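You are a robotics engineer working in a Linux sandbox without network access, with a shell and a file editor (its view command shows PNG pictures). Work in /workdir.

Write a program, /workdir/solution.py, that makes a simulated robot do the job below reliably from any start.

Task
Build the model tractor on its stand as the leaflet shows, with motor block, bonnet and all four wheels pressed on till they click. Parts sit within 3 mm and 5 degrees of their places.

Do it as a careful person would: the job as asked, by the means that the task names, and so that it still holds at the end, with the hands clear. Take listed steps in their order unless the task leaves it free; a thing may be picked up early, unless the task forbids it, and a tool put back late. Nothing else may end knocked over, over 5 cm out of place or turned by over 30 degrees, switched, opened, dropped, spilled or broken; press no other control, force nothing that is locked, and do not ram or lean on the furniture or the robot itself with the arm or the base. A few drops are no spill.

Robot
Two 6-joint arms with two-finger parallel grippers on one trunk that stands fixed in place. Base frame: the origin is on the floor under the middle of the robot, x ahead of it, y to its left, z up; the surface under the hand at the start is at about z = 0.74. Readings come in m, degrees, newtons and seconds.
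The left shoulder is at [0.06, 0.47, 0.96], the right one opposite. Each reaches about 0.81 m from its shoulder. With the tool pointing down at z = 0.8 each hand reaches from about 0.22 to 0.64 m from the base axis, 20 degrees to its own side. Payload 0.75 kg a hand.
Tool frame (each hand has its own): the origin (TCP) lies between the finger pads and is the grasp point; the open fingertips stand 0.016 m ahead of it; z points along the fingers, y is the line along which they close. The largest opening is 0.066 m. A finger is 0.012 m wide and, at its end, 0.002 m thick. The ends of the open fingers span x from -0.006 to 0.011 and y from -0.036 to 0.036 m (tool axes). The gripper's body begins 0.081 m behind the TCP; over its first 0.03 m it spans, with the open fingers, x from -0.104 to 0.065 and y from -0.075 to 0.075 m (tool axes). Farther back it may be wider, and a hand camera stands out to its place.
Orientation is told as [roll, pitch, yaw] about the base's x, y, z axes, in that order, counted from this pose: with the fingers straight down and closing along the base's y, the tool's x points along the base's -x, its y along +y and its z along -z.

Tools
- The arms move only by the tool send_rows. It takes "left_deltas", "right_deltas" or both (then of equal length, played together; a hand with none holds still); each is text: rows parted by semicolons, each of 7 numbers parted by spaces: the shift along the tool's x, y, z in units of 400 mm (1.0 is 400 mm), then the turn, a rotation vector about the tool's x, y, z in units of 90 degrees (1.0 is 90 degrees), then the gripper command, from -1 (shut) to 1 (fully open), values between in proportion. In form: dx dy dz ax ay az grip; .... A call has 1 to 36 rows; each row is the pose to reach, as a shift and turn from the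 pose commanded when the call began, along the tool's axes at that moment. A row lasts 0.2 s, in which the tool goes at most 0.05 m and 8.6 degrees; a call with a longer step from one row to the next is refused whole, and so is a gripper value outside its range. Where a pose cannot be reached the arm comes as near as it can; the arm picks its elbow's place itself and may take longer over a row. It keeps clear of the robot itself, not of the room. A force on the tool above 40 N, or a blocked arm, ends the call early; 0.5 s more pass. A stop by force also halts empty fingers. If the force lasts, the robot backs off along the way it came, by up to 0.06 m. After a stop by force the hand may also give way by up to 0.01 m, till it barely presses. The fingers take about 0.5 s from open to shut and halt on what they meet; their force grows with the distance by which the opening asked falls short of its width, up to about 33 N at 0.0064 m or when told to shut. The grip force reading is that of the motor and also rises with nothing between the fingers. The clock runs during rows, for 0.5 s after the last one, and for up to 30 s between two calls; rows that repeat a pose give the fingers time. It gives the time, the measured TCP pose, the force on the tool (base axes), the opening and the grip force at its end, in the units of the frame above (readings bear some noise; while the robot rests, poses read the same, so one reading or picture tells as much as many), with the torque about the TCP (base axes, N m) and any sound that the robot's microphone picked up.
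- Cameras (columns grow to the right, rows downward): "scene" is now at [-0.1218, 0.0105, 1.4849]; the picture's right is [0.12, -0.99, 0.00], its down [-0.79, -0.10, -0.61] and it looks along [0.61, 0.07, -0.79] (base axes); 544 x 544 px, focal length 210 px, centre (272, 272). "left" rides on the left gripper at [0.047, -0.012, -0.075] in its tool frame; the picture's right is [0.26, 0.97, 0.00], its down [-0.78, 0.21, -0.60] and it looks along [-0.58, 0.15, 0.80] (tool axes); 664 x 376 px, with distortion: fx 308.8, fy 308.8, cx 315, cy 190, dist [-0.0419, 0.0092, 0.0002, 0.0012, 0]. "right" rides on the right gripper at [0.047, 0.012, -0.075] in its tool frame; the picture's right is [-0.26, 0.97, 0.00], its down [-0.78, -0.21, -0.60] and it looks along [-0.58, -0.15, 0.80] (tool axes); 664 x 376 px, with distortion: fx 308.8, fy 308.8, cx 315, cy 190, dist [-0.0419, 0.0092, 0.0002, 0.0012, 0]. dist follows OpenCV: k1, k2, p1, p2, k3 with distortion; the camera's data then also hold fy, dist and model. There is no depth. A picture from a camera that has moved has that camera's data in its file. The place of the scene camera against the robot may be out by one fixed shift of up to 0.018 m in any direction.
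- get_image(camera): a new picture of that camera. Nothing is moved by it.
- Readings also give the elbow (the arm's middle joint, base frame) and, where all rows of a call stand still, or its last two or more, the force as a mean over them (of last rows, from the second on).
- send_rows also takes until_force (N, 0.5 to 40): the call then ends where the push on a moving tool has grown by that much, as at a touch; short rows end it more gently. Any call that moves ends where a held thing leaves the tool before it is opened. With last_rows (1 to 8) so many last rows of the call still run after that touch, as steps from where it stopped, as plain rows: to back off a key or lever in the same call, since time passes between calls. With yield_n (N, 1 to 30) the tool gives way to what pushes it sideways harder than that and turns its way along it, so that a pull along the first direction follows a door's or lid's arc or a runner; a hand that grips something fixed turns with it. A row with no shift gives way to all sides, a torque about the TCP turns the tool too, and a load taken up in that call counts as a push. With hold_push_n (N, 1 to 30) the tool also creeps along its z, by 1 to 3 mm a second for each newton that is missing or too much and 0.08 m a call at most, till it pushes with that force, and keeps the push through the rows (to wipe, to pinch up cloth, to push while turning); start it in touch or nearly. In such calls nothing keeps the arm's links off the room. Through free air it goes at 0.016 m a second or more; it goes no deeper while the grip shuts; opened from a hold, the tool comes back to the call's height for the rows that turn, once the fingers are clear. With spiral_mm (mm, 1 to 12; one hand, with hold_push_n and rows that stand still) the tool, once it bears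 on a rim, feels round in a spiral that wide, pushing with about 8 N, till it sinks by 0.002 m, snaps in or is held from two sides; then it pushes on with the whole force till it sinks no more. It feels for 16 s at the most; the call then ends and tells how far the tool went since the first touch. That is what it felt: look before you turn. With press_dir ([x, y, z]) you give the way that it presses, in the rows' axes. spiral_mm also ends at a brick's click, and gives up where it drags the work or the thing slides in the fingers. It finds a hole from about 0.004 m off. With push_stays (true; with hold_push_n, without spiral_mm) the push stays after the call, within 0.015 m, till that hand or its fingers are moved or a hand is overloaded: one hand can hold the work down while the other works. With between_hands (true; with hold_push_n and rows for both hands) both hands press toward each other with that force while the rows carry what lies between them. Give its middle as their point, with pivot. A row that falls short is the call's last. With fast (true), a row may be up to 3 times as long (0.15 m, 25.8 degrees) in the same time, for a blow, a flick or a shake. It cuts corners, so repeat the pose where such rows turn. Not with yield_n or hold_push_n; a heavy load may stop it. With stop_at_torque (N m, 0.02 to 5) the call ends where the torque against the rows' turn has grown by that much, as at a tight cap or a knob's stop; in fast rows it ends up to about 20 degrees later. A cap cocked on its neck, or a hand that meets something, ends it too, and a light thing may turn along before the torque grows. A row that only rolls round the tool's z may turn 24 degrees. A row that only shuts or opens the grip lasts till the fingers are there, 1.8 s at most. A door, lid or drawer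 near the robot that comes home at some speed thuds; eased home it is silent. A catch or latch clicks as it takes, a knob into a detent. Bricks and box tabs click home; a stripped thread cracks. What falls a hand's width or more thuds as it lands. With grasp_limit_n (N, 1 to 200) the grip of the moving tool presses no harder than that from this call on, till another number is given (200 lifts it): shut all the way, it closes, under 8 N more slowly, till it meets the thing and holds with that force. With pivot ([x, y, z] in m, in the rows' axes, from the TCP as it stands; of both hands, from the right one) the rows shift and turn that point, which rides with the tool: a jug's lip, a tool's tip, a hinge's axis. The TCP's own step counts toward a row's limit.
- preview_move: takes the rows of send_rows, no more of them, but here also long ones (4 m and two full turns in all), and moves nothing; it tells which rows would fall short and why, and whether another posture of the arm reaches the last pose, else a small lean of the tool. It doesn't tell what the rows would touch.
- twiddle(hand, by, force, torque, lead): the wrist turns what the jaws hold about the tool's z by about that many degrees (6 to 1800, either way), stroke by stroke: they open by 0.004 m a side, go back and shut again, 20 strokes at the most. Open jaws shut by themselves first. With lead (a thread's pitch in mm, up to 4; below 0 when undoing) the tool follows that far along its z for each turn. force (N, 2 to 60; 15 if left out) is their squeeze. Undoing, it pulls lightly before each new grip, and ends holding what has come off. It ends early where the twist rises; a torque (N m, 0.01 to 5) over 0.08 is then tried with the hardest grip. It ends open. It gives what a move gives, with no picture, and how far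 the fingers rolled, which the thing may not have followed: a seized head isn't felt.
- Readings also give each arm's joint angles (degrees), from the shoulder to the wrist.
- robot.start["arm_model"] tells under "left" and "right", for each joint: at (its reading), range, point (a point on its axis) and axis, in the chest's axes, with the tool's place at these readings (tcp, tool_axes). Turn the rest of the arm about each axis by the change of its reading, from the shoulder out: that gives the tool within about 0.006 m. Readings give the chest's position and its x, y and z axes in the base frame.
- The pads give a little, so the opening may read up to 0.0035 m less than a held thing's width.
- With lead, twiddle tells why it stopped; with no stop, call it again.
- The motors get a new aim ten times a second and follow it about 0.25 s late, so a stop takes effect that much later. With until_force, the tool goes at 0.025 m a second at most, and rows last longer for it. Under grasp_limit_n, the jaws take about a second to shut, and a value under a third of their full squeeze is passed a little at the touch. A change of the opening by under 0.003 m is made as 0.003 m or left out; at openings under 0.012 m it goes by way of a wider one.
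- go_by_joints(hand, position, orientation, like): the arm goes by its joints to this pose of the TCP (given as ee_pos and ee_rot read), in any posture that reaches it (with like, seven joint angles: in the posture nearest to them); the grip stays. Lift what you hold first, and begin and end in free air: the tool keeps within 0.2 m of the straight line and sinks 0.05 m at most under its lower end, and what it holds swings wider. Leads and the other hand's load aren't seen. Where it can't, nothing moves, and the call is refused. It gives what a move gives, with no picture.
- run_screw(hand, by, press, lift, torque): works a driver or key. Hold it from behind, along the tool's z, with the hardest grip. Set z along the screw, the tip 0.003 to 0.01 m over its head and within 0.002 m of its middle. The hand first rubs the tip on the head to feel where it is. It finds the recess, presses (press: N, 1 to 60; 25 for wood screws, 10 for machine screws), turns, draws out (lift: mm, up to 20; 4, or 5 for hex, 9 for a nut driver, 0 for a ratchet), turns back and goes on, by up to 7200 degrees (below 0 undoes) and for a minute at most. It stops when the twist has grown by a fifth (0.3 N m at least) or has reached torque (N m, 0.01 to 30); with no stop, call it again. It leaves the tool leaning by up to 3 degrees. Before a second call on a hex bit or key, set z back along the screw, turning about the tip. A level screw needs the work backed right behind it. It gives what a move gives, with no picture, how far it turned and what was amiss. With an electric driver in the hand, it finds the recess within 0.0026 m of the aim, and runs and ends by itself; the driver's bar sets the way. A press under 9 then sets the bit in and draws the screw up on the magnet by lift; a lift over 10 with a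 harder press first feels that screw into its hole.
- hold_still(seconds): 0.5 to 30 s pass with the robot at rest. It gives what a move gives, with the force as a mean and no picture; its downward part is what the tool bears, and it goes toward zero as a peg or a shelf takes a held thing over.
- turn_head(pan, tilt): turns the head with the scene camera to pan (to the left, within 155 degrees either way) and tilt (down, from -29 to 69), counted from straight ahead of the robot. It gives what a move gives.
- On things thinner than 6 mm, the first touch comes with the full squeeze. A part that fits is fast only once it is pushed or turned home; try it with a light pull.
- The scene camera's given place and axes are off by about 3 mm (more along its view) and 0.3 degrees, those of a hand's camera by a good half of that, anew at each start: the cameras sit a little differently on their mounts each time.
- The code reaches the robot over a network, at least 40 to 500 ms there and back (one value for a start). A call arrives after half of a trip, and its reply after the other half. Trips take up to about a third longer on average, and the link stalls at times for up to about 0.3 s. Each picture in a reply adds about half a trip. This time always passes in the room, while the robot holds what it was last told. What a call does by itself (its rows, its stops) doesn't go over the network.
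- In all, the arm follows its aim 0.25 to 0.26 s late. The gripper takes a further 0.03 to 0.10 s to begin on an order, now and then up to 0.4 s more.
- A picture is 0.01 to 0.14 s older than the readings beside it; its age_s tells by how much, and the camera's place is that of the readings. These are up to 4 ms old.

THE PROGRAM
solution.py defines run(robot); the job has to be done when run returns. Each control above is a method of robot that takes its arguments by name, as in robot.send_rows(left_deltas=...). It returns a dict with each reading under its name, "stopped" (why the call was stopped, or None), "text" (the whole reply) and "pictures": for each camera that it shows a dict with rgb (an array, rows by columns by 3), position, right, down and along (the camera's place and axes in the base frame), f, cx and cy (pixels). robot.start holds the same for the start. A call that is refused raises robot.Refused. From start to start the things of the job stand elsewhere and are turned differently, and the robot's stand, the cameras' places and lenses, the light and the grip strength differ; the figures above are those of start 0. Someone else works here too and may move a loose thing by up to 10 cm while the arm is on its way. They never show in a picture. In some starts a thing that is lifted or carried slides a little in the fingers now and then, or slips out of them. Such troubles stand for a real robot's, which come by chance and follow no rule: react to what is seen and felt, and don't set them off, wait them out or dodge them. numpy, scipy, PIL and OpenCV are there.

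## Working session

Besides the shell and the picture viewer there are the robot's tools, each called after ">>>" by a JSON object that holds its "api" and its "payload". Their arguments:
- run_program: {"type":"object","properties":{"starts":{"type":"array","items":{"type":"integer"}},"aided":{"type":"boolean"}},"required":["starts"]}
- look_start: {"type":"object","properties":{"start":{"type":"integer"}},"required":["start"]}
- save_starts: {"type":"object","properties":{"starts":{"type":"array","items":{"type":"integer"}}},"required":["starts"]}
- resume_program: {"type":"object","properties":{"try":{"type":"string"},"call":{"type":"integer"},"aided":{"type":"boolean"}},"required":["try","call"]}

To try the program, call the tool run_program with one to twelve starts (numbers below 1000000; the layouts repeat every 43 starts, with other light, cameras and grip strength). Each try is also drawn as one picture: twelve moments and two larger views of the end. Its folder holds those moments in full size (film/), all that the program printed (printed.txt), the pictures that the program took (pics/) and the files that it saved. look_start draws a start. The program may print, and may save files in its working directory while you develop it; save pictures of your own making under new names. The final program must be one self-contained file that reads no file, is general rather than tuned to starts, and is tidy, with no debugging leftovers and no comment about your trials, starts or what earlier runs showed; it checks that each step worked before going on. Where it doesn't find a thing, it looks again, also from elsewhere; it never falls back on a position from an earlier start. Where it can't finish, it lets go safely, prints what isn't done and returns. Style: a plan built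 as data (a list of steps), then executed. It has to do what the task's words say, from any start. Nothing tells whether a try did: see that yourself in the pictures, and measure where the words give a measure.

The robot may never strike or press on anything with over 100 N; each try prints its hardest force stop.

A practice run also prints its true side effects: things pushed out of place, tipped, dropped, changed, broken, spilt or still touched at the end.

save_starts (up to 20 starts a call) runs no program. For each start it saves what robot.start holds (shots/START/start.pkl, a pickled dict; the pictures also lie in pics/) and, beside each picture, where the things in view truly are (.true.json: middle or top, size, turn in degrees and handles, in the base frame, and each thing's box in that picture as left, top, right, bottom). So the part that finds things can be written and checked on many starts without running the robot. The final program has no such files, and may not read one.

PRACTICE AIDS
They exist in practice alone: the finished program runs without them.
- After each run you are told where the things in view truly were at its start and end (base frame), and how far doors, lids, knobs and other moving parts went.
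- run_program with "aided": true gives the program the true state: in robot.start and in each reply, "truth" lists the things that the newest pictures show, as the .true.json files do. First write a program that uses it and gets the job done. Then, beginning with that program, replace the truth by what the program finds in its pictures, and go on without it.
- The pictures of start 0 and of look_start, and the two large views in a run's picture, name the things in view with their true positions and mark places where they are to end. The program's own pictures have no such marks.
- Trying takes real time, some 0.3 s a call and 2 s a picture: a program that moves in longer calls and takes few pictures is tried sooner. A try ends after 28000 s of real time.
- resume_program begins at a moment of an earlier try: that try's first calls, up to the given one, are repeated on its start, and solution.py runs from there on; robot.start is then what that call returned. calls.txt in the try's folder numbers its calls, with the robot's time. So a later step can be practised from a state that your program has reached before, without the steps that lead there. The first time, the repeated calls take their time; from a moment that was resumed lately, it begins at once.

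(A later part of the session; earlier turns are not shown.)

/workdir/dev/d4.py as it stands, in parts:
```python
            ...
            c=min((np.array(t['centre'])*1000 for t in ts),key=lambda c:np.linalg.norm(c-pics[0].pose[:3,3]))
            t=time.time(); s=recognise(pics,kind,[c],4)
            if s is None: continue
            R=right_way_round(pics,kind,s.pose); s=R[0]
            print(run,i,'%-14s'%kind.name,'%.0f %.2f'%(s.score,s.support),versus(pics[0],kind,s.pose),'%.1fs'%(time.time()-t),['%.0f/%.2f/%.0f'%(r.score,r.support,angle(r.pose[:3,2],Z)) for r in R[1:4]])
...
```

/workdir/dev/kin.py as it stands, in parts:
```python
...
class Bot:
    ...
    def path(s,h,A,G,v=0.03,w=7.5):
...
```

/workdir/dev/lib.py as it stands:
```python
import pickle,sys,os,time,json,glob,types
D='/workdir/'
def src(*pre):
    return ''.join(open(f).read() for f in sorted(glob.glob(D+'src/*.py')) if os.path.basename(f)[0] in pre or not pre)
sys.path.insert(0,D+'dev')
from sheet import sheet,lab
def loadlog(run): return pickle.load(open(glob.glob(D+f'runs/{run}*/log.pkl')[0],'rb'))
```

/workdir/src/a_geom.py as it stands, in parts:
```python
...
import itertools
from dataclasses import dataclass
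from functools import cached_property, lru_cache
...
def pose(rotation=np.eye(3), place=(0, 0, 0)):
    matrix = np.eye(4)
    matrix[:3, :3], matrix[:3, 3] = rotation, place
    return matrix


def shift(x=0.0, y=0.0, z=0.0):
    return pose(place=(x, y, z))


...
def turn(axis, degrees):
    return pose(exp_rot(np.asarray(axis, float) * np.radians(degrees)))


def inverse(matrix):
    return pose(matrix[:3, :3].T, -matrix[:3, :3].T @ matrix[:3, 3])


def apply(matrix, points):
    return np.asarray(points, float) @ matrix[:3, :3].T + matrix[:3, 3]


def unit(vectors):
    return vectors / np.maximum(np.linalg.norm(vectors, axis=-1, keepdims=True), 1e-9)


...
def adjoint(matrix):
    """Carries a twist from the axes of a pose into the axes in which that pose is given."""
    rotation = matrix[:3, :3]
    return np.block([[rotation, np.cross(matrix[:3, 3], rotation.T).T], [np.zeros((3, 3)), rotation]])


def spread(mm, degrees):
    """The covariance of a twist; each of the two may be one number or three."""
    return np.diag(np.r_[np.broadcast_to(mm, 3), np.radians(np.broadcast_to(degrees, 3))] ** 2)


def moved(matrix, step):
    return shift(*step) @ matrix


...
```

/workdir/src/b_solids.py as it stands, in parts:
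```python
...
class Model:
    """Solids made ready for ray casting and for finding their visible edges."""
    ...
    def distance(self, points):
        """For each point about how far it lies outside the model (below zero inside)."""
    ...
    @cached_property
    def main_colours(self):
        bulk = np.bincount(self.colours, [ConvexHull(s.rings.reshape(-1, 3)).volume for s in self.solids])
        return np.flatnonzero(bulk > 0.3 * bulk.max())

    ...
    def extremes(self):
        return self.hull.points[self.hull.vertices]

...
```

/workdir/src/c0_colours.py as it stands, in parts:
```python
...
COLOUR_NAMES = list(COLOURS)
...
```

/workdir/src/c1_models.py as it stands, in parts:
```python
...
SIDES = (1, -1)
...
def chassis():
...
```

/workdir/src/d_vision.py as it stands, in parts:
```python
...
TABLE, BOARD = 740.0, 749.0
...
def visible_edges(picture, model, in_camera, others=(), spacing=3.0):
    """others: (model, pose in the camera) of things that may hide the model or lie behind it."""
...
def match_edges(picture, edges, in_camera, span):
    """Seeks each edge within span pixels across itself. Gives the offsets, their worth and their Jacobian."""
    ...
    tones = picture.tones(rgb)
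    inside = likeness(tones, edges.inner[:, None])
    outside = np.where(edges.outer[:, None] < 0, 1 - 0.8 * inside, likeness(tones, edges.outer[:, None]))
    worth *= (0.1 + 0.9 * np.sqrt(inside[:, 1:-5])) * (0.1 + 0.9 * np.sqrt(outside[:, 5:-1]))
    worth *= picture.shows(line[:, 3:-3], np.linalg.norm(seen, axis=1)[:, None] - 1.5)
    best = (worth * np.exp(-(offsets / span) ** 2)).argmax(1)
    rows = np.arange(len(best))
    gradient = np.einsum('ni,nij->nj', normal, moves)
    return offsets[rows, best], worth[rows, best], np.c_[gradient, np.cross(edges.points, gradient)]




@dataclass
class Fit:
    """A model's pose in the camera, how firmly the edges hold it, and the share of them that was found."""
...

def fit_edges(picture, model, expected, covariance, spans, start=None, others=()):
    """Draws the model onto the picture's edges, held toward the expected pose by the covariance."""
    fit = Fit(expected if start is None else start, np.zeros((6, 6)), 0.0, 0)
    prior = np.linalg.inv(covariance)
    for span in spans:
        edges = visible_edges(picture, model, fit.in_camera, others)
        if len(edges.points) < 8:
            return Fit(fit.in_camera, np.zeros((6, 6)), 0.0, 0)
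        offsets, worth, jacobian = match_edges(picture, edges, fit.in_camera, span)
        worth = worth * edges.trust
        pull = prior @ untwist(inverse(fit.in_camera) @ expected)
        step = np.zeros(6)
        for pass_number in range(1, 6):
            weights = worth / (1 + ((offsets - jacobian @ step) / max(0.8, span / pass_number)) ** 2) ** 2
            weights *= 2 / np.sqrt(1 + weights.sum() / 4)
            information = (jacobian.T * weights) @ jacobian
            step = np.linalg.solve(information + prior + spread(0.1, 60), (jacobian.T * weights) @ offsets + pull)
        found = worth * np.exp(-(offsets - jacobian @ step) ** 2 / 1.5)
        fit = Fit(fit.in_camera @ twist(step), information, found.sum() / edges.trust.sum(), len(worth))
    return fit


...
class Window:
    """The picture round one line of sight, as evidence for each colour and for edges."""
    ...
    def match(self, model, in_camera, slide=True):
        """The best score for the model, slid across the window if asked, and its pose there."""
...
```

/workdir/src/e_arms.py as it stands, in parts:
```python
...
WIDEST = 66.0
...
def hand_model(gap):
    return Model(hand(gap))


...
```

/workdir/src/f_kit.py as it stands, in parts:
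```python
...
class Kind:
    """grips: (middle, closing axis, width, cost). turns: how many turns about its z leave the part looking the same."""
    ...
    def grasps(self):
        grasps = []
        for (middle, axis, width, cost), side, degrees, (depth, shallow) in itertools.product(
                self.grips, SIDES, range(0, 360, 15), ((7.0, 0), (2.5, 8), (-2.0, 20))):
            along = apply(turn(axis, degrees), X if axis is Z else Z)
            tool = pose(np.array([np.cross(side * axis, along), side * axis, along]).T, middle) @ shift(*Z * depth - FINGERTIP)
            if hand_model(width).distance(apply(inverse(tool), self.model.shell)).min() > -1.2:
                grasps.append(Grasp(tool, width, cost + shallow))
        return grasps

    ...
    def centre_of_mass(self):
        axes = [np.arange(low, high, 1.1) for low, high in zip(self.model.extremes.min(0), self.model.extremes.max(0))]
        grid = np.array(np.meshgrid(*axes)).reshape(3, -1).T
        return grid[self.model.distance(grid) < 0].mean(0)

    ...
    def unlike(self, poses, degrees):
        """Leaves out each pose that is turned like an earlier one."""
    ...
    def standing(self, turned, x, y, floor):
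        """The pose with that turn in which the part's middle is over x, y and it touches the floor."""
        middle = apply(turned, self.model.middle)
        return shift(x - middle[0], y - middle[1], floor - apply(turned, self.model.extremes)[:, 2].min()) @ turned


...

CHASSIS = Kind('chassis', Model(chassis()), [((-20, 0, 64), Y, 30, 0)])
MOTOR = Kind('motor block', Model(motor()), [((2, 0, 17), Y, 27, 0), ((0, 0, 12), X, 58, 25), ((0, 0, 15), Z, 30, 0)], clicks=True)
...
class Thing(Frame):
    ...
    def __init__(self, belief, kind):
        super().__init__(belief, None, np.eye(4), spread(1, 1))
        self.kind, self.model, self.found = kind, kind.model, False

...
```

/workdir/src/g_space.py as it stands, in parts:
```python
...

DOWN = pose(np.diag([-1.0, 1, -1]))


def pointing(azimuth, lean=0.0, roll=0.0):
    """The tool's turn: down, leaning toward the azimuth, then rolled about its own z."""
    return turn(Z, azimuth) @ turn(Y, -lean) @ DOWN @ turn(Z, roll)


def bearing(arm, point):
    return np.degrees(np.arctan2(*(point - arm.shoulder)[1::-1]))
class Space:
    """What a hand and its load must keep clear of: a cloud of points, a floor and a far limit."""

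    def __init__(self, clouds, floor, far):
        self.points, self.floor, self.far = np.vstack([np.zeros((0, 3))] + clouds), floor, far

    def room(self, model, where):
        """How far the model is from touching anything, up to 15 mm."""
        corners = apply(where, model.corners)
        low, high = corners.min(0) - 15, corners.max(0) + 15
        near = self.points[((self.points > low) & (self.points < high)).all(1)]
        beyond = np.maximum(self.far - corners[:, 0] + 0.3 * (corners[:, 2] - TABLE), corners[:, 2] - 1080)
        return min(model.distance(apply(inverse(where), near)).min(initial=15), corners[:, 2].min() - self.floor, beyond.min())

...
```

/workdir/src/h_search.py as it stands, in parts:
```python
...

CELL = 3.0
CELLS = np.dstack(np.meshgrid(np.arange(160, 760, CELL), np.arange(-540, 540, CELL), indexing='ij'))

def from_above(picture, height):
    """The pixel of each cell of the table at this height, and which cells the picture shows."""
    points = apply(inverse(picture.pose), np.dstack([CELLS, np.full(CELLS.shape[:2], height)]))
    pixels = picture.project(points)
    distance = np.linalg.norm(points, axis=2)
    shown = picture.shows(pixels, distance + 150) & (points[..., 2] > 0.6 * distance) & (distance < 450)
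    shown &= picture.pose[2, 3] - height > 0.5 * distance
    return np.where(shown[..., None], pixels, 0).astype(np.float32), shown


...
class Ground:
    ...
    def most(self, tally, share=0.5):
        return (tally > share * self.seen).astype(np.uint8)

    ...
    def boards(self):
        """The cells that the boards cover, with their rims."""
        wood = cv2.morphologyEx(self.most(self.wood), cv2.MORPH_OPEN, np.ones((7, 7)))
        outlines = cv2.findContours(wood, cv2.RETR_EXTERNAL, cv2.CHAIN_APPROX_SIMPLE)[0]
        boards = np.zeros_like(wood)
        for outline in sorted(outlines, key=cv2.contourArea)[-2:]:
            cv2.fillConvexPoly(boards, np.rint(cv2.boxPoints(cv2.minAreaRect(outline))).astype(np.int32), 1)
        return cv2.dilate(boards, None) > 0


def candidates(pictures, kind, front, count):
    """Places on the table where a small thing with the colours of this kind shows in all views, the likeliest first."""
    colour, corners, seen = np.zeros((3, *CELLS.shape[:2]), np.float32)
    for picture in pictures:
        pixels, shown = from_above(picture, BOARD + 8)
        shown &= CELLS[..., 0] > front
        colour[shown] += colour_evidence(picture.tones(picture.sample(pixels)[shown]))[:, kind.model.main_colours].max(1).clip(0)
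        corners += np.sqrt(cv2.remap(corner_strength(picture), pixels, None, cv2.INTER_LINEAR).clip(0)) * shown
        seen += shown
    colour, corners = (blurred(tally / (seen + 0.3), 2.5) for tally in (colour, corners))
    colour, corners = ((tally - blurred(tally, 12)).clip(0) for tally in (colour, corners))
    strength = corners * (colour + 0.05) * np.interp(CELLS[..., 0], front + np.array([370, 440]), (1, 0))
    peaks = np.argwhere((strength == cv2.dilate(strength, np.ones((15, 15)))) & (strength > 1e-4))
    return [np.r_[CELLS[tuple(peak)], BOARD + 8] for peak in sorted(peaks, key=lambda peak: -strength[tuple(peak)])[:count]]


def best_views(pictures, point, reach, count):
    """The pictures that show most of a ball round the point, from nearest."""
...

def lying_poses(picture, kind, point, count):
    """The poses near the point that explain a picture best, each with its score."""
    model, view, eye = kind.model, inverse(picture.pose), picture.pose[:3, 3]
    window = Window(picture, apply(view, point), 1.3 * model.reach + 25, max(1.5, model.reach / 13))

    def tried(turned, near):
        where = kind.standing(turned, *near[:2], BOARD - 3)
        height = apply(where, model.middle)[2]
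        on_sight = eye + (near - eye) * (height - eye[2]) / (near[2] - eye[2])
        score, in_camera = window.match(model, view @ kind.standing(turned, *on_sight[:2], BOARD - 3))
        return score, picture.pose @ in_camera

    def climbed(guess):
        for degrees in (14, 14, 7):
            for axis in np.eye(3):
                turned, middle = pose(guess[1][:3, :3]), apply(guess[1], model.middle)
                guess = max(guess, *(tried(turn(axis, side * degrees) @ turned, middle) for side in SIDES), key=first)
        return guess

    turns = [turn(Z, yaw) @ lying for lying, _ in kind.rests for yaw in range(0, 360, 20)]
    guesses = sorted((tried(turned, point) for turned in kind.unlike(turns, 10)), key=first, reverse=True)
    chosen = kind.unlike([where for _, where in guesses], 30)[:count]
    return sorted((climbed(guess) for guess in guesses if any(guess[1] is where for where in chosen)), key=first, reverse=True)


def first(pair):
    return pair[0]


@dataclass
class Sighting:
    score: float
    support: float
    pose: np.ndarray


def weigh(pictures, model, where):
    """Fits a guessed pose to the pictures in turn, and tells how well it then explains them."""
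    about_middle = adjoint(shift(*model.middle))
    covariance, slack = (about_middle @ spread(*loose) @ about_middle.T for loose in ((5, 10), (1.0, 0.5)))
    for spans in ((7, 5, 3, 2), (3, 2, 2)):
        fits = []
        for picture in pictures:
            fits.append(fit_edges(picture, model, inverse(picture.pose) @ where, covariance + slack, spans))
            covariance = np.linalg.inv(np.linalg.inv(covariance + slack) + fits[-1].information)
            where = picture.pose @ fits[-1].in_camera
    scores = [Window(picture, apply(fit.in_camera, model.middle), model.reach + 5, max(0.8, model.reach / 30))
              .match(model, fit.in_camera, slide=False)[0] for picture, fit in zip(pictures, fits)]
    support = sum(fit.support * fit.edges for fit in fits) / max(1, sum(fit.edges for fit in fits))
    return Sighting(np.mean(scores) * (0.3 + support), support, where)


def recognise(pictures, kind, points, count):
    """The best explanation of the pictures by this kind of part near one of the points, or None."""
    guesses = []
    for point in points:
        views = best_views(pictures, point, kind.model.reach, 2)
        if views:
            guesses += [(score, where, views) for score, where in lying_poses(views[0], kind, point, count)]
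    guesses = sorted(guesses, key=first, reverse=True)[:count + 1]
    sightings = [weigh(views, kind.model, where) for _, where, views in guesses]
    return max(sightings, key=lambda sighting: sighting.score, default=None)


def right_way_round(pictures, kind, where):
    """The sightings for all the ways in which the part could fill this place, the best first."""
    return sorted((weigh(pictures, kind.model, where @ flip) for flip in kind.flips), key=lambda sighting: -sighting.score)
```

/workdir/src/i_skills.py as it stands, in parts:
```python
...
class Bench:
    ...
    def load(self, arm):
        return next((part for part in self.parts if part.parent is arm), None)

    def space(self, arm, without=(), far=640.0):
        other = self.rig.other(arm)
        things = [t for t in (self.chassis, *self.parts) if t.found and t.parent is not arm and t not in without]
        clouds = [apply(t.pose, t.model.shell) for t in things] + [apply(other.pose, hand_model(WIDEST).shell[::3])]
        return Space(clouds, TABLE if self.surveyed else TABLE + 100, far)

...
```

View /workdir/v/m.png

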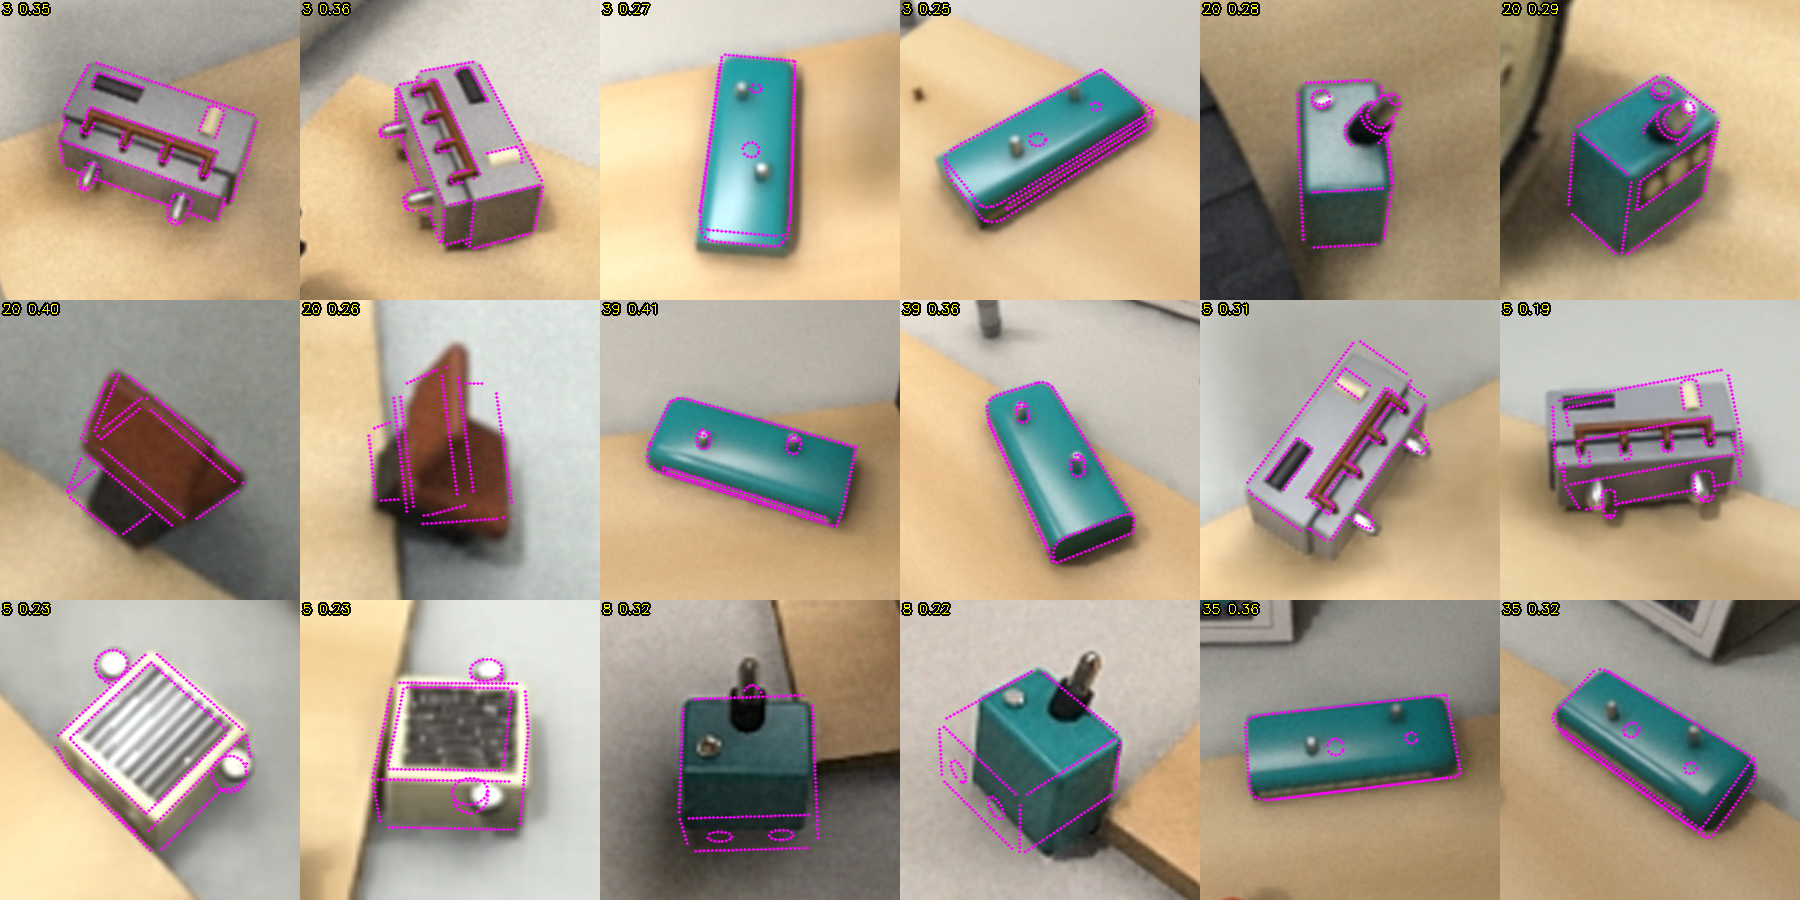

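```bash
cd /workdir && python3 - <<'EOF'
p='/workdir/src/d_vision.py'; s=open(p).read()
a=s.index("def fit_edges("); b=s.index("        pull = prior @")
s=s[:a]+'''def fit_edges(picture, model, expected, covariance, spans, start=None, others=(), more_pictures=()):
    """Draws the model onto the picture's edges, held toward the expected pose by the covariance."""
    fit = Fit(expected if start is None else start, np.zeros((6, 6)), 0.0, 0)
    prior = np.linalg.inv(covariance)
    for span in spans:
        matches = []
        for view in (picture, *more_pictures):
            in_view = inverse(view.pose) @ picture.pose @ fit.in_camera
            edges = visible_edges(view, model, in_view, others)
            if len(edges.points) >= 8:
                matches.append((*match_edges(view, edges, in_view, span), edges.trust))
        if not matches:
            return Fit(fit.in_camera, np.zeros((6, 6)), 0.0, 0)
        offsets, worth, jacobian, trust = map(np.concatenate, zip(*matches))
        worth = worth * trust
'''+s[b:]
s=s.replace("found.sum() / edges.trust.sum()","found.sum() / trust.sum()")
s=s.replace("    return offsets[rows, best], worth[rows, best], np.c_[gradient, np.cross(edges.points, gradient)]\n\n\n\n","    return offsets[rows, best], worth[rows, best], np.c_[gradient, np.cross(edges.points, gradient)]\n\n")
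open(p,'w').write(s)
p='/workdir/src/h_search.py'; s=open(p).read()
a=s.index("def lying_poses(")
s=s[:a]+'''@dataclass
class Sighting:
    """A pose that may explain some pictures, and the share of its edges that they show."""
    score: float
    pose: np.ndarray
    support: float = 0.0


def ranked(sightings):
    return sorted(sightings, key=lambda sighting: -sighting.score)


class Search:
    """Seeks how a part of one kind lies near a point, in the two pictures that show that place best."""

    def __init__(self, pictures, kind, point):
        self.kind, self.model, self.point = kind, kind.model, point
        self.pictures = best_views(pictures, point, self.model.reach, 2)
        self.windows = [Window(picture, apply(inverse(picture.pose), point), 1.3 * self.model.reach + 25,
                               max(1.4, self.model.reach / 15)) for picture in self.pictures]

    def slid(self, where):
        """Slides a pose to its best place in each picture, and puts it where those lines of sight meet."""
        middle = apply(where, self.model.middle)
        lowest = apply(where, self.model.extremes)[:, 2].min()
        weight, pull, scores = np.outer(Z, Z) * 0.08, Z * 0.08 * (middle[2] - lowest + BOARD - 4), []
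        for picture, window in zip(self.pictures, self.windows):
            score, in_camera = window.match(self.model, inverse(picture.pose) @ where)
            sight = picture.pose[:3, :3] @ unit(apply(in_camera, self.model.middle))
            across = np.eye(3) - np.outer(sight, sight)
            weight, pull, scores = weight + across, pull + across @ picture.pose[:3, 3], scores + [score]
        return Sighting(np.mean(scores), moved(where, np.linalg.solve(weight, pull) - middle))

    def climbed(self, sighting):
        sighting = self.slid(sighting.pose)
        for degrees, axis in itertools.product((18, 11, 6), np.eye(3)):
            middle = shift(*apply(sighting.pose, self.model.middle))
            turned = [middle @ turn(axis, side * degrees) @ inverse(middle) @ sighting.pose for side in SIDES]
            sighting = ranked([sighting, *map(self.slid, turned)])[0]
        return sighting

    def polished(self, where):
        """Fits a pose to the edges, and tells how well it then explains the pictures."""
        model, (main, *rest) = self.model, self.pictures
        loose, slack = (adjoint(shift(*model.middle)) @ spread(*by) @ adjoint(shift(*model.middle)).T for by in ((5, 12), (1, 1)))
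        where = main.pose @ fit_edges(main, model, inverse(main.pose) @ where, loose, (8, 6, 5, 4, 3), more_pictures=rest).in_camera
        fits = [fit_edges(picture, model, inverse(picture.pose) @ where, slack, (3, 2)) for picture in self.pictures]
        scores = [Window(picture, apply(fit.in_camera, model.middle), model.reach + 5, max(0.8, model.reach / 30))
                  .match(model, fit.in_camera, slide=False)[0] for picture, fit in zip(self.pictures, fits)]
        support = sum(fit.support * fit.edges for fit in fits) / max(1, sum(fit.edges for fit in fits))
        return Sighting(np.mean(scores) * (0.3 + support), where, support)

    def guesses(self, count):
        """The best few of the poses in which the part can rest, turned all ways."""
        turns = [turn(Z, yaw) @ lying for lying, _ in self.kind.rests for yaw in range(0, 360, 20)] if self.pictures else []
        tries = ranked(self.slid(self.kind.standing(turned, *self.point[:2], BOARD)) for turned in self.kind.unlike(turns, 10))
        distinct = self.kind.unlike([guess.pose for guess in tries], 35)[:count]
        return [guess for guess in tries if any(guess.pose is where for where in distinct)]

    def refined(self, guesses):
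        climbs = ranked(map(self.climbed, guesses))
        return ranked(self.polished(climb.pose) for climb in climbs[:3])[0]

    def right_way_round(self, sighting):
        """Compares all the ways in which the part could fill much the same space. The best comes first."""
        for _ in range(3):
            ways = ranked([sighting] + [self.polished(sighting.pose @ flip) for flip in self.kind.flips])
            if ways[0].score < 1.05 * sighting.score:
                break
            sighting = ways[0]
        return ways
'''
open(p,'w').write(s)
p='/workdir/dev/d4.py'; s=open(p).read()
s=s.replace("s=recognise(pics,kind,[c],4)","S=Search(pics,kind,c+[5,5,0]); G=S.guesses(6); s=S.refined(G) if G else None").replace("R=right_way_round(pics,kind,s.pose); s=R[0]","R=S.right_way_round(s); s=R[0]; R=[s]+[r for r in R if len(kind.unlike([s.pose,r.pose],20))==2]")
open(p,'w').write(s)
EOF
export OMP_NUM_THREADS=1 OPENBLAS_NUM_THREADS=1; python3 dev/d4.py 3,20,39 a > /tmp/a.txt & sleep 3; python3 dev/d4.py 5,8,35 b >/tmp/b.txt; wait; cat /tmp/a.txt /tmp/b.txt | sort -k3,3 -s | grep -v "mudg\|air\|steer\|roll\|exh\|wheel\|ballast"
```

```text
3 28 bonnet         5015 0.24 d [-1.6  2.1  5.3] tilt 2/0 dyaw 1 6.2s ['4737/0.20/176', '4718/0.19/168', '4572/0.20/7']
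20 28 bonnet         6966 0.40 d [-6.1 -8.9  2.3] tilt 13/13 dyaw -1 5.8s ['6837/0.36/169', '6826/0.36/169', '6738/0.35/168']
39 28 bonnet         6283 0.32 d [ -5.3 -10.6 -10.3] tilt 177/0 dyaw -1 5.8s ['6261/0.34/4', '6205/0.34/4', '6020/0.33/9']
5 28 bonnet         6827 0.33 d [ 3.8  4.8 -0.2] tilt 1/0 dyaw 1 6.1s ['6111/0.24/170', '6048/0.24/170', '6018/0.27/2']
8 28 bonnet         6144 0.36 d [-4.2 -6.4  2. ] tilt 9/9 dyaw 0 6.6s ['5623/0.30/172', '5386/0.30/172', '5326/0.31/9']
35 28 bonnet         7029 0.38 d [ 0.2 -3.5  3.1] tilt 3/0 dyaw -1 7.0s ['6010/0.28/180', '5744/0.28/4', '5571/0.27/180']
3 40 dash           3146 0.39 d [-6.2  2.3  1.8] tilt 1/0 dyaw 0 6.2s ['2055/0.35/179', '1994/0.30/89', '1910/0.32/90']
20 40 dash           2024 0.28 d [ 4.5 -5.8 -1.1] tilt 2/0 dyaw -1 5.6s ['1529/0.24/179', '1507/0.26/179', '1497/0.23/89']
39 42 dash           3273 0.44 d [ 9.8 -4.7 -0.7] tilt 21/20 dyaw 3 5.3s ['2665/0.41/105', '2578/0.40/160', '2332/0.32/161']
5 42 dash           3105 0.43 d [-0.8 -0.6  0.1] tilt 90/90 dyaw 11 5.7s ['2611/0.40/179', '2582/0.38/90', '2320/0.32/89']
8 42 dash           3066 0.44 d [ 6.6 -0.8 -2.4] tilt 0/0 dyaw -2 5.3s ['2516/0.39/180', '2435/0.37/90', '2156/0.35/90']
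35 42 dash           3056 0.37 d [ 4.9 -2.  -1.4] tilt 86/86 dyaw 34 5.2s ['2349/0.28/94', '2266/0.27/88', '2156/0.28/92']
3 38 grille         914 0.34 d [-5.2  2.6  0.3] tilt 1/0 dyaw 1 5.1s ['528/0.17/96', '526/0.18/89', '485/0.18/1']
20 38 grille         1126 0.32 d [ 2.5 -6.3 -1.6] tilt 0/0 dyaw -1 4.7s ['705/0.18/93', '690/0.16/87', '652/0.17/1']
39 40 grille         1208 0.31 d [ 6.1 -7.2 -0.8] tilt 1/0 dyaw -1 5.0s ['786/0.23/90', '775/0.25/89', '756/0.22/3']
5 40 grille         1210 0.23 d [-0.7  4.6  2.5] tilt 83/90 dyaw -20 5.8s ['1063/0.21/98', '938/0.20/87', '836/0.18/92']
8 40 grille         1167 0.37 d [ 1.1 -3.  -0.5] tilt 27/27 dyaw -4 4.7s ['871/0.24/27', '856/0.24/65', '830/0.22/115']
35 40 grille         609 0.20 d [ 2.4 -1.1  1.8] tilt 45/0 dyaw -3 7.4s ['528/0.14/61', '361/0.14/86', '348/0.14/127']
3 48 motor block    3383 0.36 d [-6.8  2.   4.3] tilt 90/90 dyaw -177 6.8s ['1414/0.32/90', '881/0.21/85', '796/0.16/8']
20 48 motor block    3755 0.42 d [ 3.2 -5.1  1.2] tilt 120/122 dyaw -180 6.6s ['1999/0.32/121', '1413/0.24/52', '1260/0.21/55']
39 48 motor block    5084 0.51 d [ 8.7 -7.4  1.9] tilt 106/107 dyaw 142 6.8s ['2551/0.39/106', '1754/0.23/163', '1600/0.25/66']
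5 50 motor block    3783 0.38 d [-1.8  4.6  3.5] tilt 90/90 dyaw 108 6.4s ['1442/0.29/90', '968/0.20/7', '939/0.25/178']
8 50 motor block    3613 0.33 d [ 2.5 -3.1 -0.4] tilt 92/90 dyaw -178 6.3s ['1619/0.27/92', '980/0.20/9', '963/0.19/6']
35 50 motor block    4363 0.42 d [ 3.7 -0.9  2.3] tilt 90/90 dyaw -180 6.3s ['1895/0.37/91', '1120/0.20/8', '1094/0.23/83']
3 42 seat           3614 0.52 d [-6.8  2.9  2. ] tilt 2/0 dyaw 1 4.9s ['2209/0.35/10', '2081/0.36/2', '1664/0.25/15']
20 42 seat           3438 0.55 d [ 1.1 -3.4 -2.4] tilt 31/30 dyaw 1 4.6s ['1328/0.26/34', '1158/0.23/36', '1009/0.26/28']
39 44 seat           3195 0.55 d [ 4.7 -6.7 -0.8] tilt 2/0 dyaw -1 4.7s ['1445/0.26/13', '1356/0.28/4', '1249/0.30/2']
5 44 seat           4193 0.57 d [-0.2  2.8  0.1] tilt 3/0 dyaw 2 5.7s ['2242/0.36/6', '2116/0.32/13', '1576/0.25/72']
8 44 seat           2689 0.45 d [ 0.4 -2.7 -1.6] tilt 3/0 dyaw 1 4.5s ['1150/0.21/13', '1149/0.20/9', '1122/0.22/4']
35 44 seat           3413 0.46 d [ 0.9 -1.6  1.9] tilt 146/144 dyaw 180 5.4s ['2374/0.36/141', '1488/0.29/149', '1101/0.28/68']
```

```bash
cd /workdir
python3 - <<'EOF'
p='/workdir/src/h_search.py'; s=open(p).read()
a=s.index("CELL = 3.0"); b=s.index("def from_above")
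s=s[:a]+"\n"+s[b:]
s=s.replace('''    def refined(self, guesses):
        climbs = ranked(map(self.climbed, guesses))
        return ranked(self.polished(climb.pose) for climb in climbs[:3])[0]
''','''    def refined(self, guesses):
        climbs = ranked(map(self.climbed, guesses))
        return ranked(self.polished(guess.pose) for guess in climbs[:3] + guesses)[0]
''')
s=s.replace("        return Sighting(np.mean(scores) * (0.3 + support), where, support)","        upright = 1.1 if where[2, 2] > 0.85 else 1.0\n        return Sighting(np.mean(scores) * (0.3 + support) * upright, where, support)")
s=s.replace('''        return cv2.dilate(boards, None) > 0
''','''        return cv2.dilate(boards, None) > 0

    def heights(self):
        """How low a hand may go over each cell. It stays high over the far corners, which are no part of the job."""
        boards = self.boards
        across = CELLS[0, boards.any(0), 1]
        outside = (CELLS[..., 1] > across.max(initial=300) + 20) | (CELLS[..., 1] < across.min(initial=-300) - 60)
        return np.where(outside & (CELLS[..., 0] > self.front + 255), TABLE + 100, np.where(boards, BOARD, TABLE))

    def level_room(self):
        """For each cell, how far the plain ground of one height reaches round it."""
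        plain = self.most(self.plain, 0.6) & (CELLS[..., 0] > self.front) & (self.heights() < TABLE + 50)
        boards = self.boards
        levels = (~boards, cv2.erode(boards.astype(np.uint8), np.ones((7, 7))))
        return sum(cv2.distanceTransform(plain & level, cv2.DIST_L2, 5) for level in levels) * CELL
''')
s=s.replace("kind.model.main_colours].max(1).clip(0)","kind.model.main_colours].max(1).clip(0)")
open(p,'w').write(s)

p='/workdir/src/b_solids.py'; s=open(p).read()
s=s.replace("bulk = np.bincount(self.colours, [ConvexHull(s.rings.reshape(-1, 3)).volume for s in self.solids])\n        return np.flatnonzero(bulk > 0.3 * bulk.max())",
"""return np.bincount(self.colours, [ConvexHull(s.rings.reshape(-1, 3)).area for s in self.solids]).argmax()""").replace("def main_colours","def main_colour")
open(p,'w').write(s)
p='/workdir/src/h_search.py'; s=open(p).read()
s=s.replace("kind.model.main_colours].max(1).clip(0)","kind.model.main_colour].clip(0)")
open(p,'w').write(s)

p='/workdir/src/g_space.py'; s=open(p).read()
s=s.replace('''DOWN = pose(np.diag([-1.0, 1, -1]))
''','''DOWN = pose(np.diag([-1.0, 1, -1]))
CELL = 3.0
CELLS = np.dstack(np.meshgrid(np.arange(160, 760, CELL), np.arange(-540, 540, CELL), indexing='ij'))


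def cell_of(points):
    index = np.clip(np.rint((points[..., :2] - CELLS[0, 0]) / CELL), 0, np.array(CELLS.shape[:2]) - 1).astype(int)
    return index[..., 0], index[..., 1]
''')
s=s.replace('a cloud of points, a floor and a far limit','a cloud of points, a height for each cell and a far limit')
s=s.replace("corners[:, 2].min() - self.floor, beyond.min())","beyond.min(),\n                   (corners[:, 2] - self.floor[cell_of(corners)]).min())")
open(p,'w').write(s)

p='/workdir/src/f_kit.py'; s=open(p).read()
s=s.replace('''            if hand_model(width).distance(apply(inverse(tool), self.model.shell)).min() > -1.2:
''','''            body = apply(inverse(tool), self.model.shell)
            if hand_model(width).distance(body).min() > -1.2 and all(
                    hand_model(min(WIDEST, width + 8)).distance(body + Z * back).min() > 1.5 for back in (10, 22)):
''')
s=s.replace("CHASSIS = Kind('chassis', Model(chassis()), [((-20, 0, 64), Y, 30, 0)])","CHASSIS = Kind('chassis', Model(chassis()), [((-19, 0, 71), Y, 30, 0), ((8, 0, 61), Y, 26, 0)])")
s=s.replace("self.kind, self.model, self.found = kind, kind.model, False","self.kind, self.model, self.found, self.fitted = kind, kind.model, False, False")
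open(p,'w').write(s)
EOF
cat > src/h_ways.py <<'EOF'


# ---------------------------------------------------------------- choosing how to take a part to its place

REGRASP = 45.0


def strain(arm, tools):
    """What is to be said against each of these tool poses; infinite where the arm cannot work there."""
    lean = np.degrees(np.arccos(np.clip(-tools[..., 2, 2], -1, 1)))
    spare = np.min([arm.spare(near) for near in (tools, tools @ shift(z=-30), shift(z=30) @ tools)], axis=0)
    return np.where((spare > 0) & (lean < 76), 0.006 * lean ** 2 + 0.5 * np.clip(20 - spare, 0, None), np.inf)


@dataclass
class Hold:
    """An arm's tool pose on a part that stands at some pose."""
    cost: float
    arm: Arm = None
    where: np.ndarray = None
    tool: np.ndarray = None
    width: float = 0.0


NO_HOLD = Hold(np.inf)


class Planner:
    """Finds the cheapest chain of grasps, with stops on the table between them if need be."""

    def __init__(self, arms, kind, goals, stops, space):
        """goals: the poses at which the part may end. stops: gives (pose, cost) for places to set it down."""
        self.arms, self.kind, self.goals, self.space, self.find_stops = arms, kind, goals, space, stops
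        self.tools = np.array([grasp.tool for grasp in kind.grasps])
        self.costs = np.array([grasp.cost for grasp in kind.grasps])
        self.finish = np.array([[self.to_goal(arm, grasp).cost for grasp in kind.grasps] for arm in arms])

    def hold(self, arm, where, grasp, way_out=Z):
        """The best way to have this grasp on the part at this pose."""
        wheres = where @ self.kind.likenesses
        costs = strain(arm, wheres @ grasp.tool)
        hand = hand_model(min(WIDEST, grasp.width + 8))
        for index in np.argsort(costs)[:min(8, np.isfinite(costs).sum())]:
            tool, room = wheres[index] @ grasp.tool, 15.0
            for near in (tool, tool @ shift(z=-12), tool @ shift(z=-28), moved(tool, way_out * 14)):
                room = room if room < 1 else min(room, self.space.room(hand, near))
            if room >= 1:
                return Hold(costs[index] + 4 * max(0, 5 - room), arm, wheres[index], tool, grasp.width)
        return NO_HOLD

    def to_goal(self, arm, grasp):
        return min((self.hold(arm, goal, grasp, goal[:3, 2]) for goal in self.goals), key=lambda hold: hold.cost)

    def rough(self, where):
        """For each arm and grasp, the cost at this pose with only the table in the way."""
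        tools = (where @ self.kind.likenesses)[:, None] @ self.tools
        floor = apply(where, self.kind.model.extremes)[:, 2].min()
        usable = tools[..., 2, 2] < -0.3
        for index, grasp in enumerate(self.kind.grasps):
            lowest = (tools[:, index, 2, :3] @ hand_model(min(WIDEST, grasp.width + 8)).extremes.T).min(1)
            usable[:, index] &= lowest + tools[:, index, 2, 3] > floor + 1.5
        costs = np.full((len(self.arms), *usable.shape), np.inf, np.float32)
        costs[:, usable] = [strain(arm, tools[usable]) for arm in self.arms]
        return costs.min(1)

    @cached_property
    def stops(self):
        """The poses for a stop, what each grasp costs at each, and what it costs to go on from each."""
        wheres, extra = zip(*self.find_stops())
        costs = np.array([self.rough(where) for where in wheres])
        onward = self.finish
        for _ in range(3):
            values = (costs + self.costs + onward).min((1, 2)) + extra + REGRASP
            onward = np.minimum(self.finish, (costs + values[:, None, None]).min(0))
        return wheres, values, onward

    def cheapest_pick(self, where, onward):
        bounds = self.rough(where) + self.costs + onward
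        best = NO_HOLD
        for flat in np.argsort(bounds, axis=None):
            side, index = np.unravel_index(flat, bounds.shape)
            if bounds[side, index] >= best.cost:
                break
            hold = self.hold(self.arms[side], where, self.kind.grasps[index])
            if hold.cost + self.costs[index] + onward[side, index] < best.cost:
                best = replace(hold, cost=hold.cost + self.costs[index] + onward[side, index])
        return best

    def pick(self, where):
        direct = self.cheapest_pick(where, self.finish)
        return direct if direct.cost < 1.4 * REGRASP else self.cheapest_pick(where, self.stops[2])

    def stop(self, arm, grasp):
        """Where best to set down a part that is held by this grasp."""
        wheres, values, onward = self.stops
        bounds = values + strain(arm, np.array(wheres)[:, None] @ self.kind.likenesses @ grasp.tool).min(1)
        best = NO_HOLD
        for index in np.argsort(bounds)[:200]:
            if bounds[index] >= best.cost - 10:
                break
            hold = self.hold(arm, wheres[index], grasp)
            if hold.cost < np.inf:
                cost = hold.cost + max(values[index], self.cheapest_pick(hold.where, onward).cost + REGRASP)
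                best = replace(hold, cost=cost) if cost < best.cost else best
        return best
EOF
sed -i 's/from dataclasses import dataclass/from dataclasses import dataclass, replace/' src/a_geom.py
cat > dev/t4.py <<'EOF'
import sys; sys.path.insert(0,'/workdir/dev')
from lib import *
exec(src()); np.set_printoptions(precision=2,suppress=True,linewidth=170)
for k in [CHASSIS]+[s.kind for s in PLAN]:
    t=time.time(); n=len(k.grasps); print(k.name,n,COLOUR_NAMES[k.model.main_colour],len(k.model.shell),len(k.flips),'%.1f'%(time.time()-t))
EOF
OMP_NUM_THREADS=1 python3 dev/t4.py
```

```text
bash:  3061 Killed                     OMP_NUM_THREADS=1 python3 dev/t4.py
```

```bash
cd /workdir && sed -i 's/axes = \[np.arange(low, high, 1.1) for low, high/axes = [np.linspace(low, high, 25) for low, high/' src/f_kit.py && OMP_NUM_THREADS=1 /usr/bin/time -v python3 dev/t4.py 2>&1 | grep -v "^\s" ; OMP_NUM_THREADS=1 python3 dev/t3.py | head -13
```

```text
bash: line 80: /usr/bin/time: No such file or directory
motor block [ 0.01  0.29 14.54] [([-0.0, -0.0, -1.0], 35), ([-0.0, -1.0, -0.0], 27), ([0.0, 1.0, -0.0], 21), ([1.0, -0.0, -0.0], 12), ([-1.0, -0.0, -0.0], 12)] 0.1
grille [ 0.45 -0.   15.05] [([-1.0, -0.0, -0.0], 60), ([1.0, -0.0, -0.0], 55), ([0.0, -0.0, 1.0], 24), ([-0.0, -0.0, -1.0], 21), ([-0.0, 0.9, -0.3], 8), ([-0.0, -0.9, -0.3], 8)] 0.1
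dash [-0.42 -0.01 15.92] [([1.0, -0.0, -0.0], 49), ([-1.0, -0.0, -0.1], 41), ([-0.0, -1.0, -0.0], 27), ([-0.0, 1.0, -0.0], 27), ([-0.0, -0.0, -1.0], 25)] 0.1
bonnet [-0.1   0.    7.12] [([-0.0, -0.0, -1.0], 65), ([0.0, -0.8, 0.7], 17), ([-0.1, 0.4, 0.9], 16), ([-0.0, 0.8, 0.7], 15), ([0.1, -0.4, 0.9], 12), ([-1.0, -0.0, -0.0], 9), ([0.0, 1.0, 0.1], 6), ([0.0, -1.0, 0.1], 6)] 0.1
rear wheel [ 0.06  0.06 10.4 ] [([-0.0, -0.0, -1.0], 74), ([0.0, -0.0, 1.0], 74), ([0.7, 0.7, 0.0], 5)] 0.5
front wheel [-0.   -0.    6.43] [([0.0, -0.0, 1.0], 72), ([-0.0, -0.0, -1.0], 72), ([-0.0, 1.0, -0.0], 9)] 0.5
ballast [ 0.   -0.    8.67] [([-0.0, -0.0, -1.0], 44), ([0.0, -0.0, 1.0], 43), ([1.0, -0.0, -0.0], 43), ([-0.0, 1.0, -0.0], 26)] 0.1
seat [-2.86  0.   14.27] [([0.6, -0.0, 0.8], 41), ([-1.0, -0.0, -0.2], 35), ([-0.0, -0.0, -1.0], 28), ([-0.0, 0.9, -0.5], 29), ([-0.0, -0.9, -0.5], 29), ([1.0, -0.0, -0.1], 13)] 0.1
mudguard [ 0.    5.2  14.24] [([-0.0, 0.8, -0.5], 42), ([-0.0, -0.8, 0.6], 37), ([-0.0, -0.0, -1.0], 14), ([0.9, -0.0, -0.5], 11), ([-0.9, -0.0, -0.5], 11)] 0.1
roll bar [ 0.    0.   27.82] [([1.0, -0.0, 0.0], 77), ([-0.0, -0.0, -1.0], 9), ([-0.0, 1.0, -0.1], 7)] 0.1
steering wheel [-0.  -0.   9.7] [([-0.0, 0.0, 1.0], 64), ([-0.0, -0.0, -1.0], 26), ([0.0, -0.8, -0.6], 13)] 0.3
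air cleaner [-0.   0.  12.2] [([-0.0, -0.0, -1.0], 24), ([0.0, -0.0, 1.0], 11), ([-1.0, -0.2, -0.1], 10)] 0.3
exhaust [-0.    0.   17.31] [([-0.0, -0.0, -1.0], 19), ([-0.2, -1.0, -0.0], 13), ([0.0, -0.0, 1.0], 4)] 0.2
```

```bash
cd /workdir && export OMP_NUM_THREADS=1 OPENBLAS_NUM_THREADS=1; python3 dev/t4.py; sed -n 1,30p runs/009_start3/calls.txt | cut -c1-200; python3 - <<'EOF'
import pickle
L=pickle.load(open('/workdir/runs/008_start25/log.pkl','rb'))
c=L['calls'] if isinstance(L,dict) else L
seen=set()
for x in c:
    r=x[2] if isinstance(x,tuple) else x
    t=r.get('text','') if isinstance(r,dict) else ''
    k=tuple(sorted(r)) if isinstance(r,dict) else None
    if k not in seen: seen.add(k); print(k); print(t[:1200])
EOF
```

```text
chassis 80 blue 7881 1 5.0
motor block 364 grey 886 8 1.5
grille 377 cream 408 8 1.0
dash 288 teal 314 8 0.7
bonnet 225 teal 1028 4 1.2
rear wheel 144 black 1751 2 1.1
front wheel 288 black 778 2 1.0
ballast 432 yellow 437 4 1.1
seat 288 brown 279 11 0.6
mudguard 319 teal 472 1 1.1
roll bar 413 black 730 1 1.7
steering wheel 144 black 312 1 0.4
air cleaner 144 red 248 6 0.3
exhaust 144 pipe 316 2 0.3
1 2.3 s send_rows
2 4.3 s send_rows
3 4.4 s get_image
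4 8.4 s send_rows
5 8.5 s get_image
6 11.2 s send_rows
7 11.3 s get_image
8 14.7 s send_rows
9 14.7 s get_image
10 16.9 s send_rows
11 17.0 s get_image
12 20.2 s send_rows
13 20.3 s get_image
14 24.1 s send_rows
15 27.4 s send_rows
16 27.5 s get_image
17 31.4 s send_rows
18 31.5 s get_image
19 34.3 s send_rows
20 34.4 s get_image
21 38.6 s send_rows
22 38.7 s get_image
23 42.7 s send_rows
24 42.8 s get_image
25 46.2 s send_rows
26 46.3 s get_image
27 50.7 s send_rows
28 50.8 s get_image
29 52.8 s send_rows
30 52.9 s get_image
('cam', 'cmd', 'last', 'pic', 'tag', 'truth')
```

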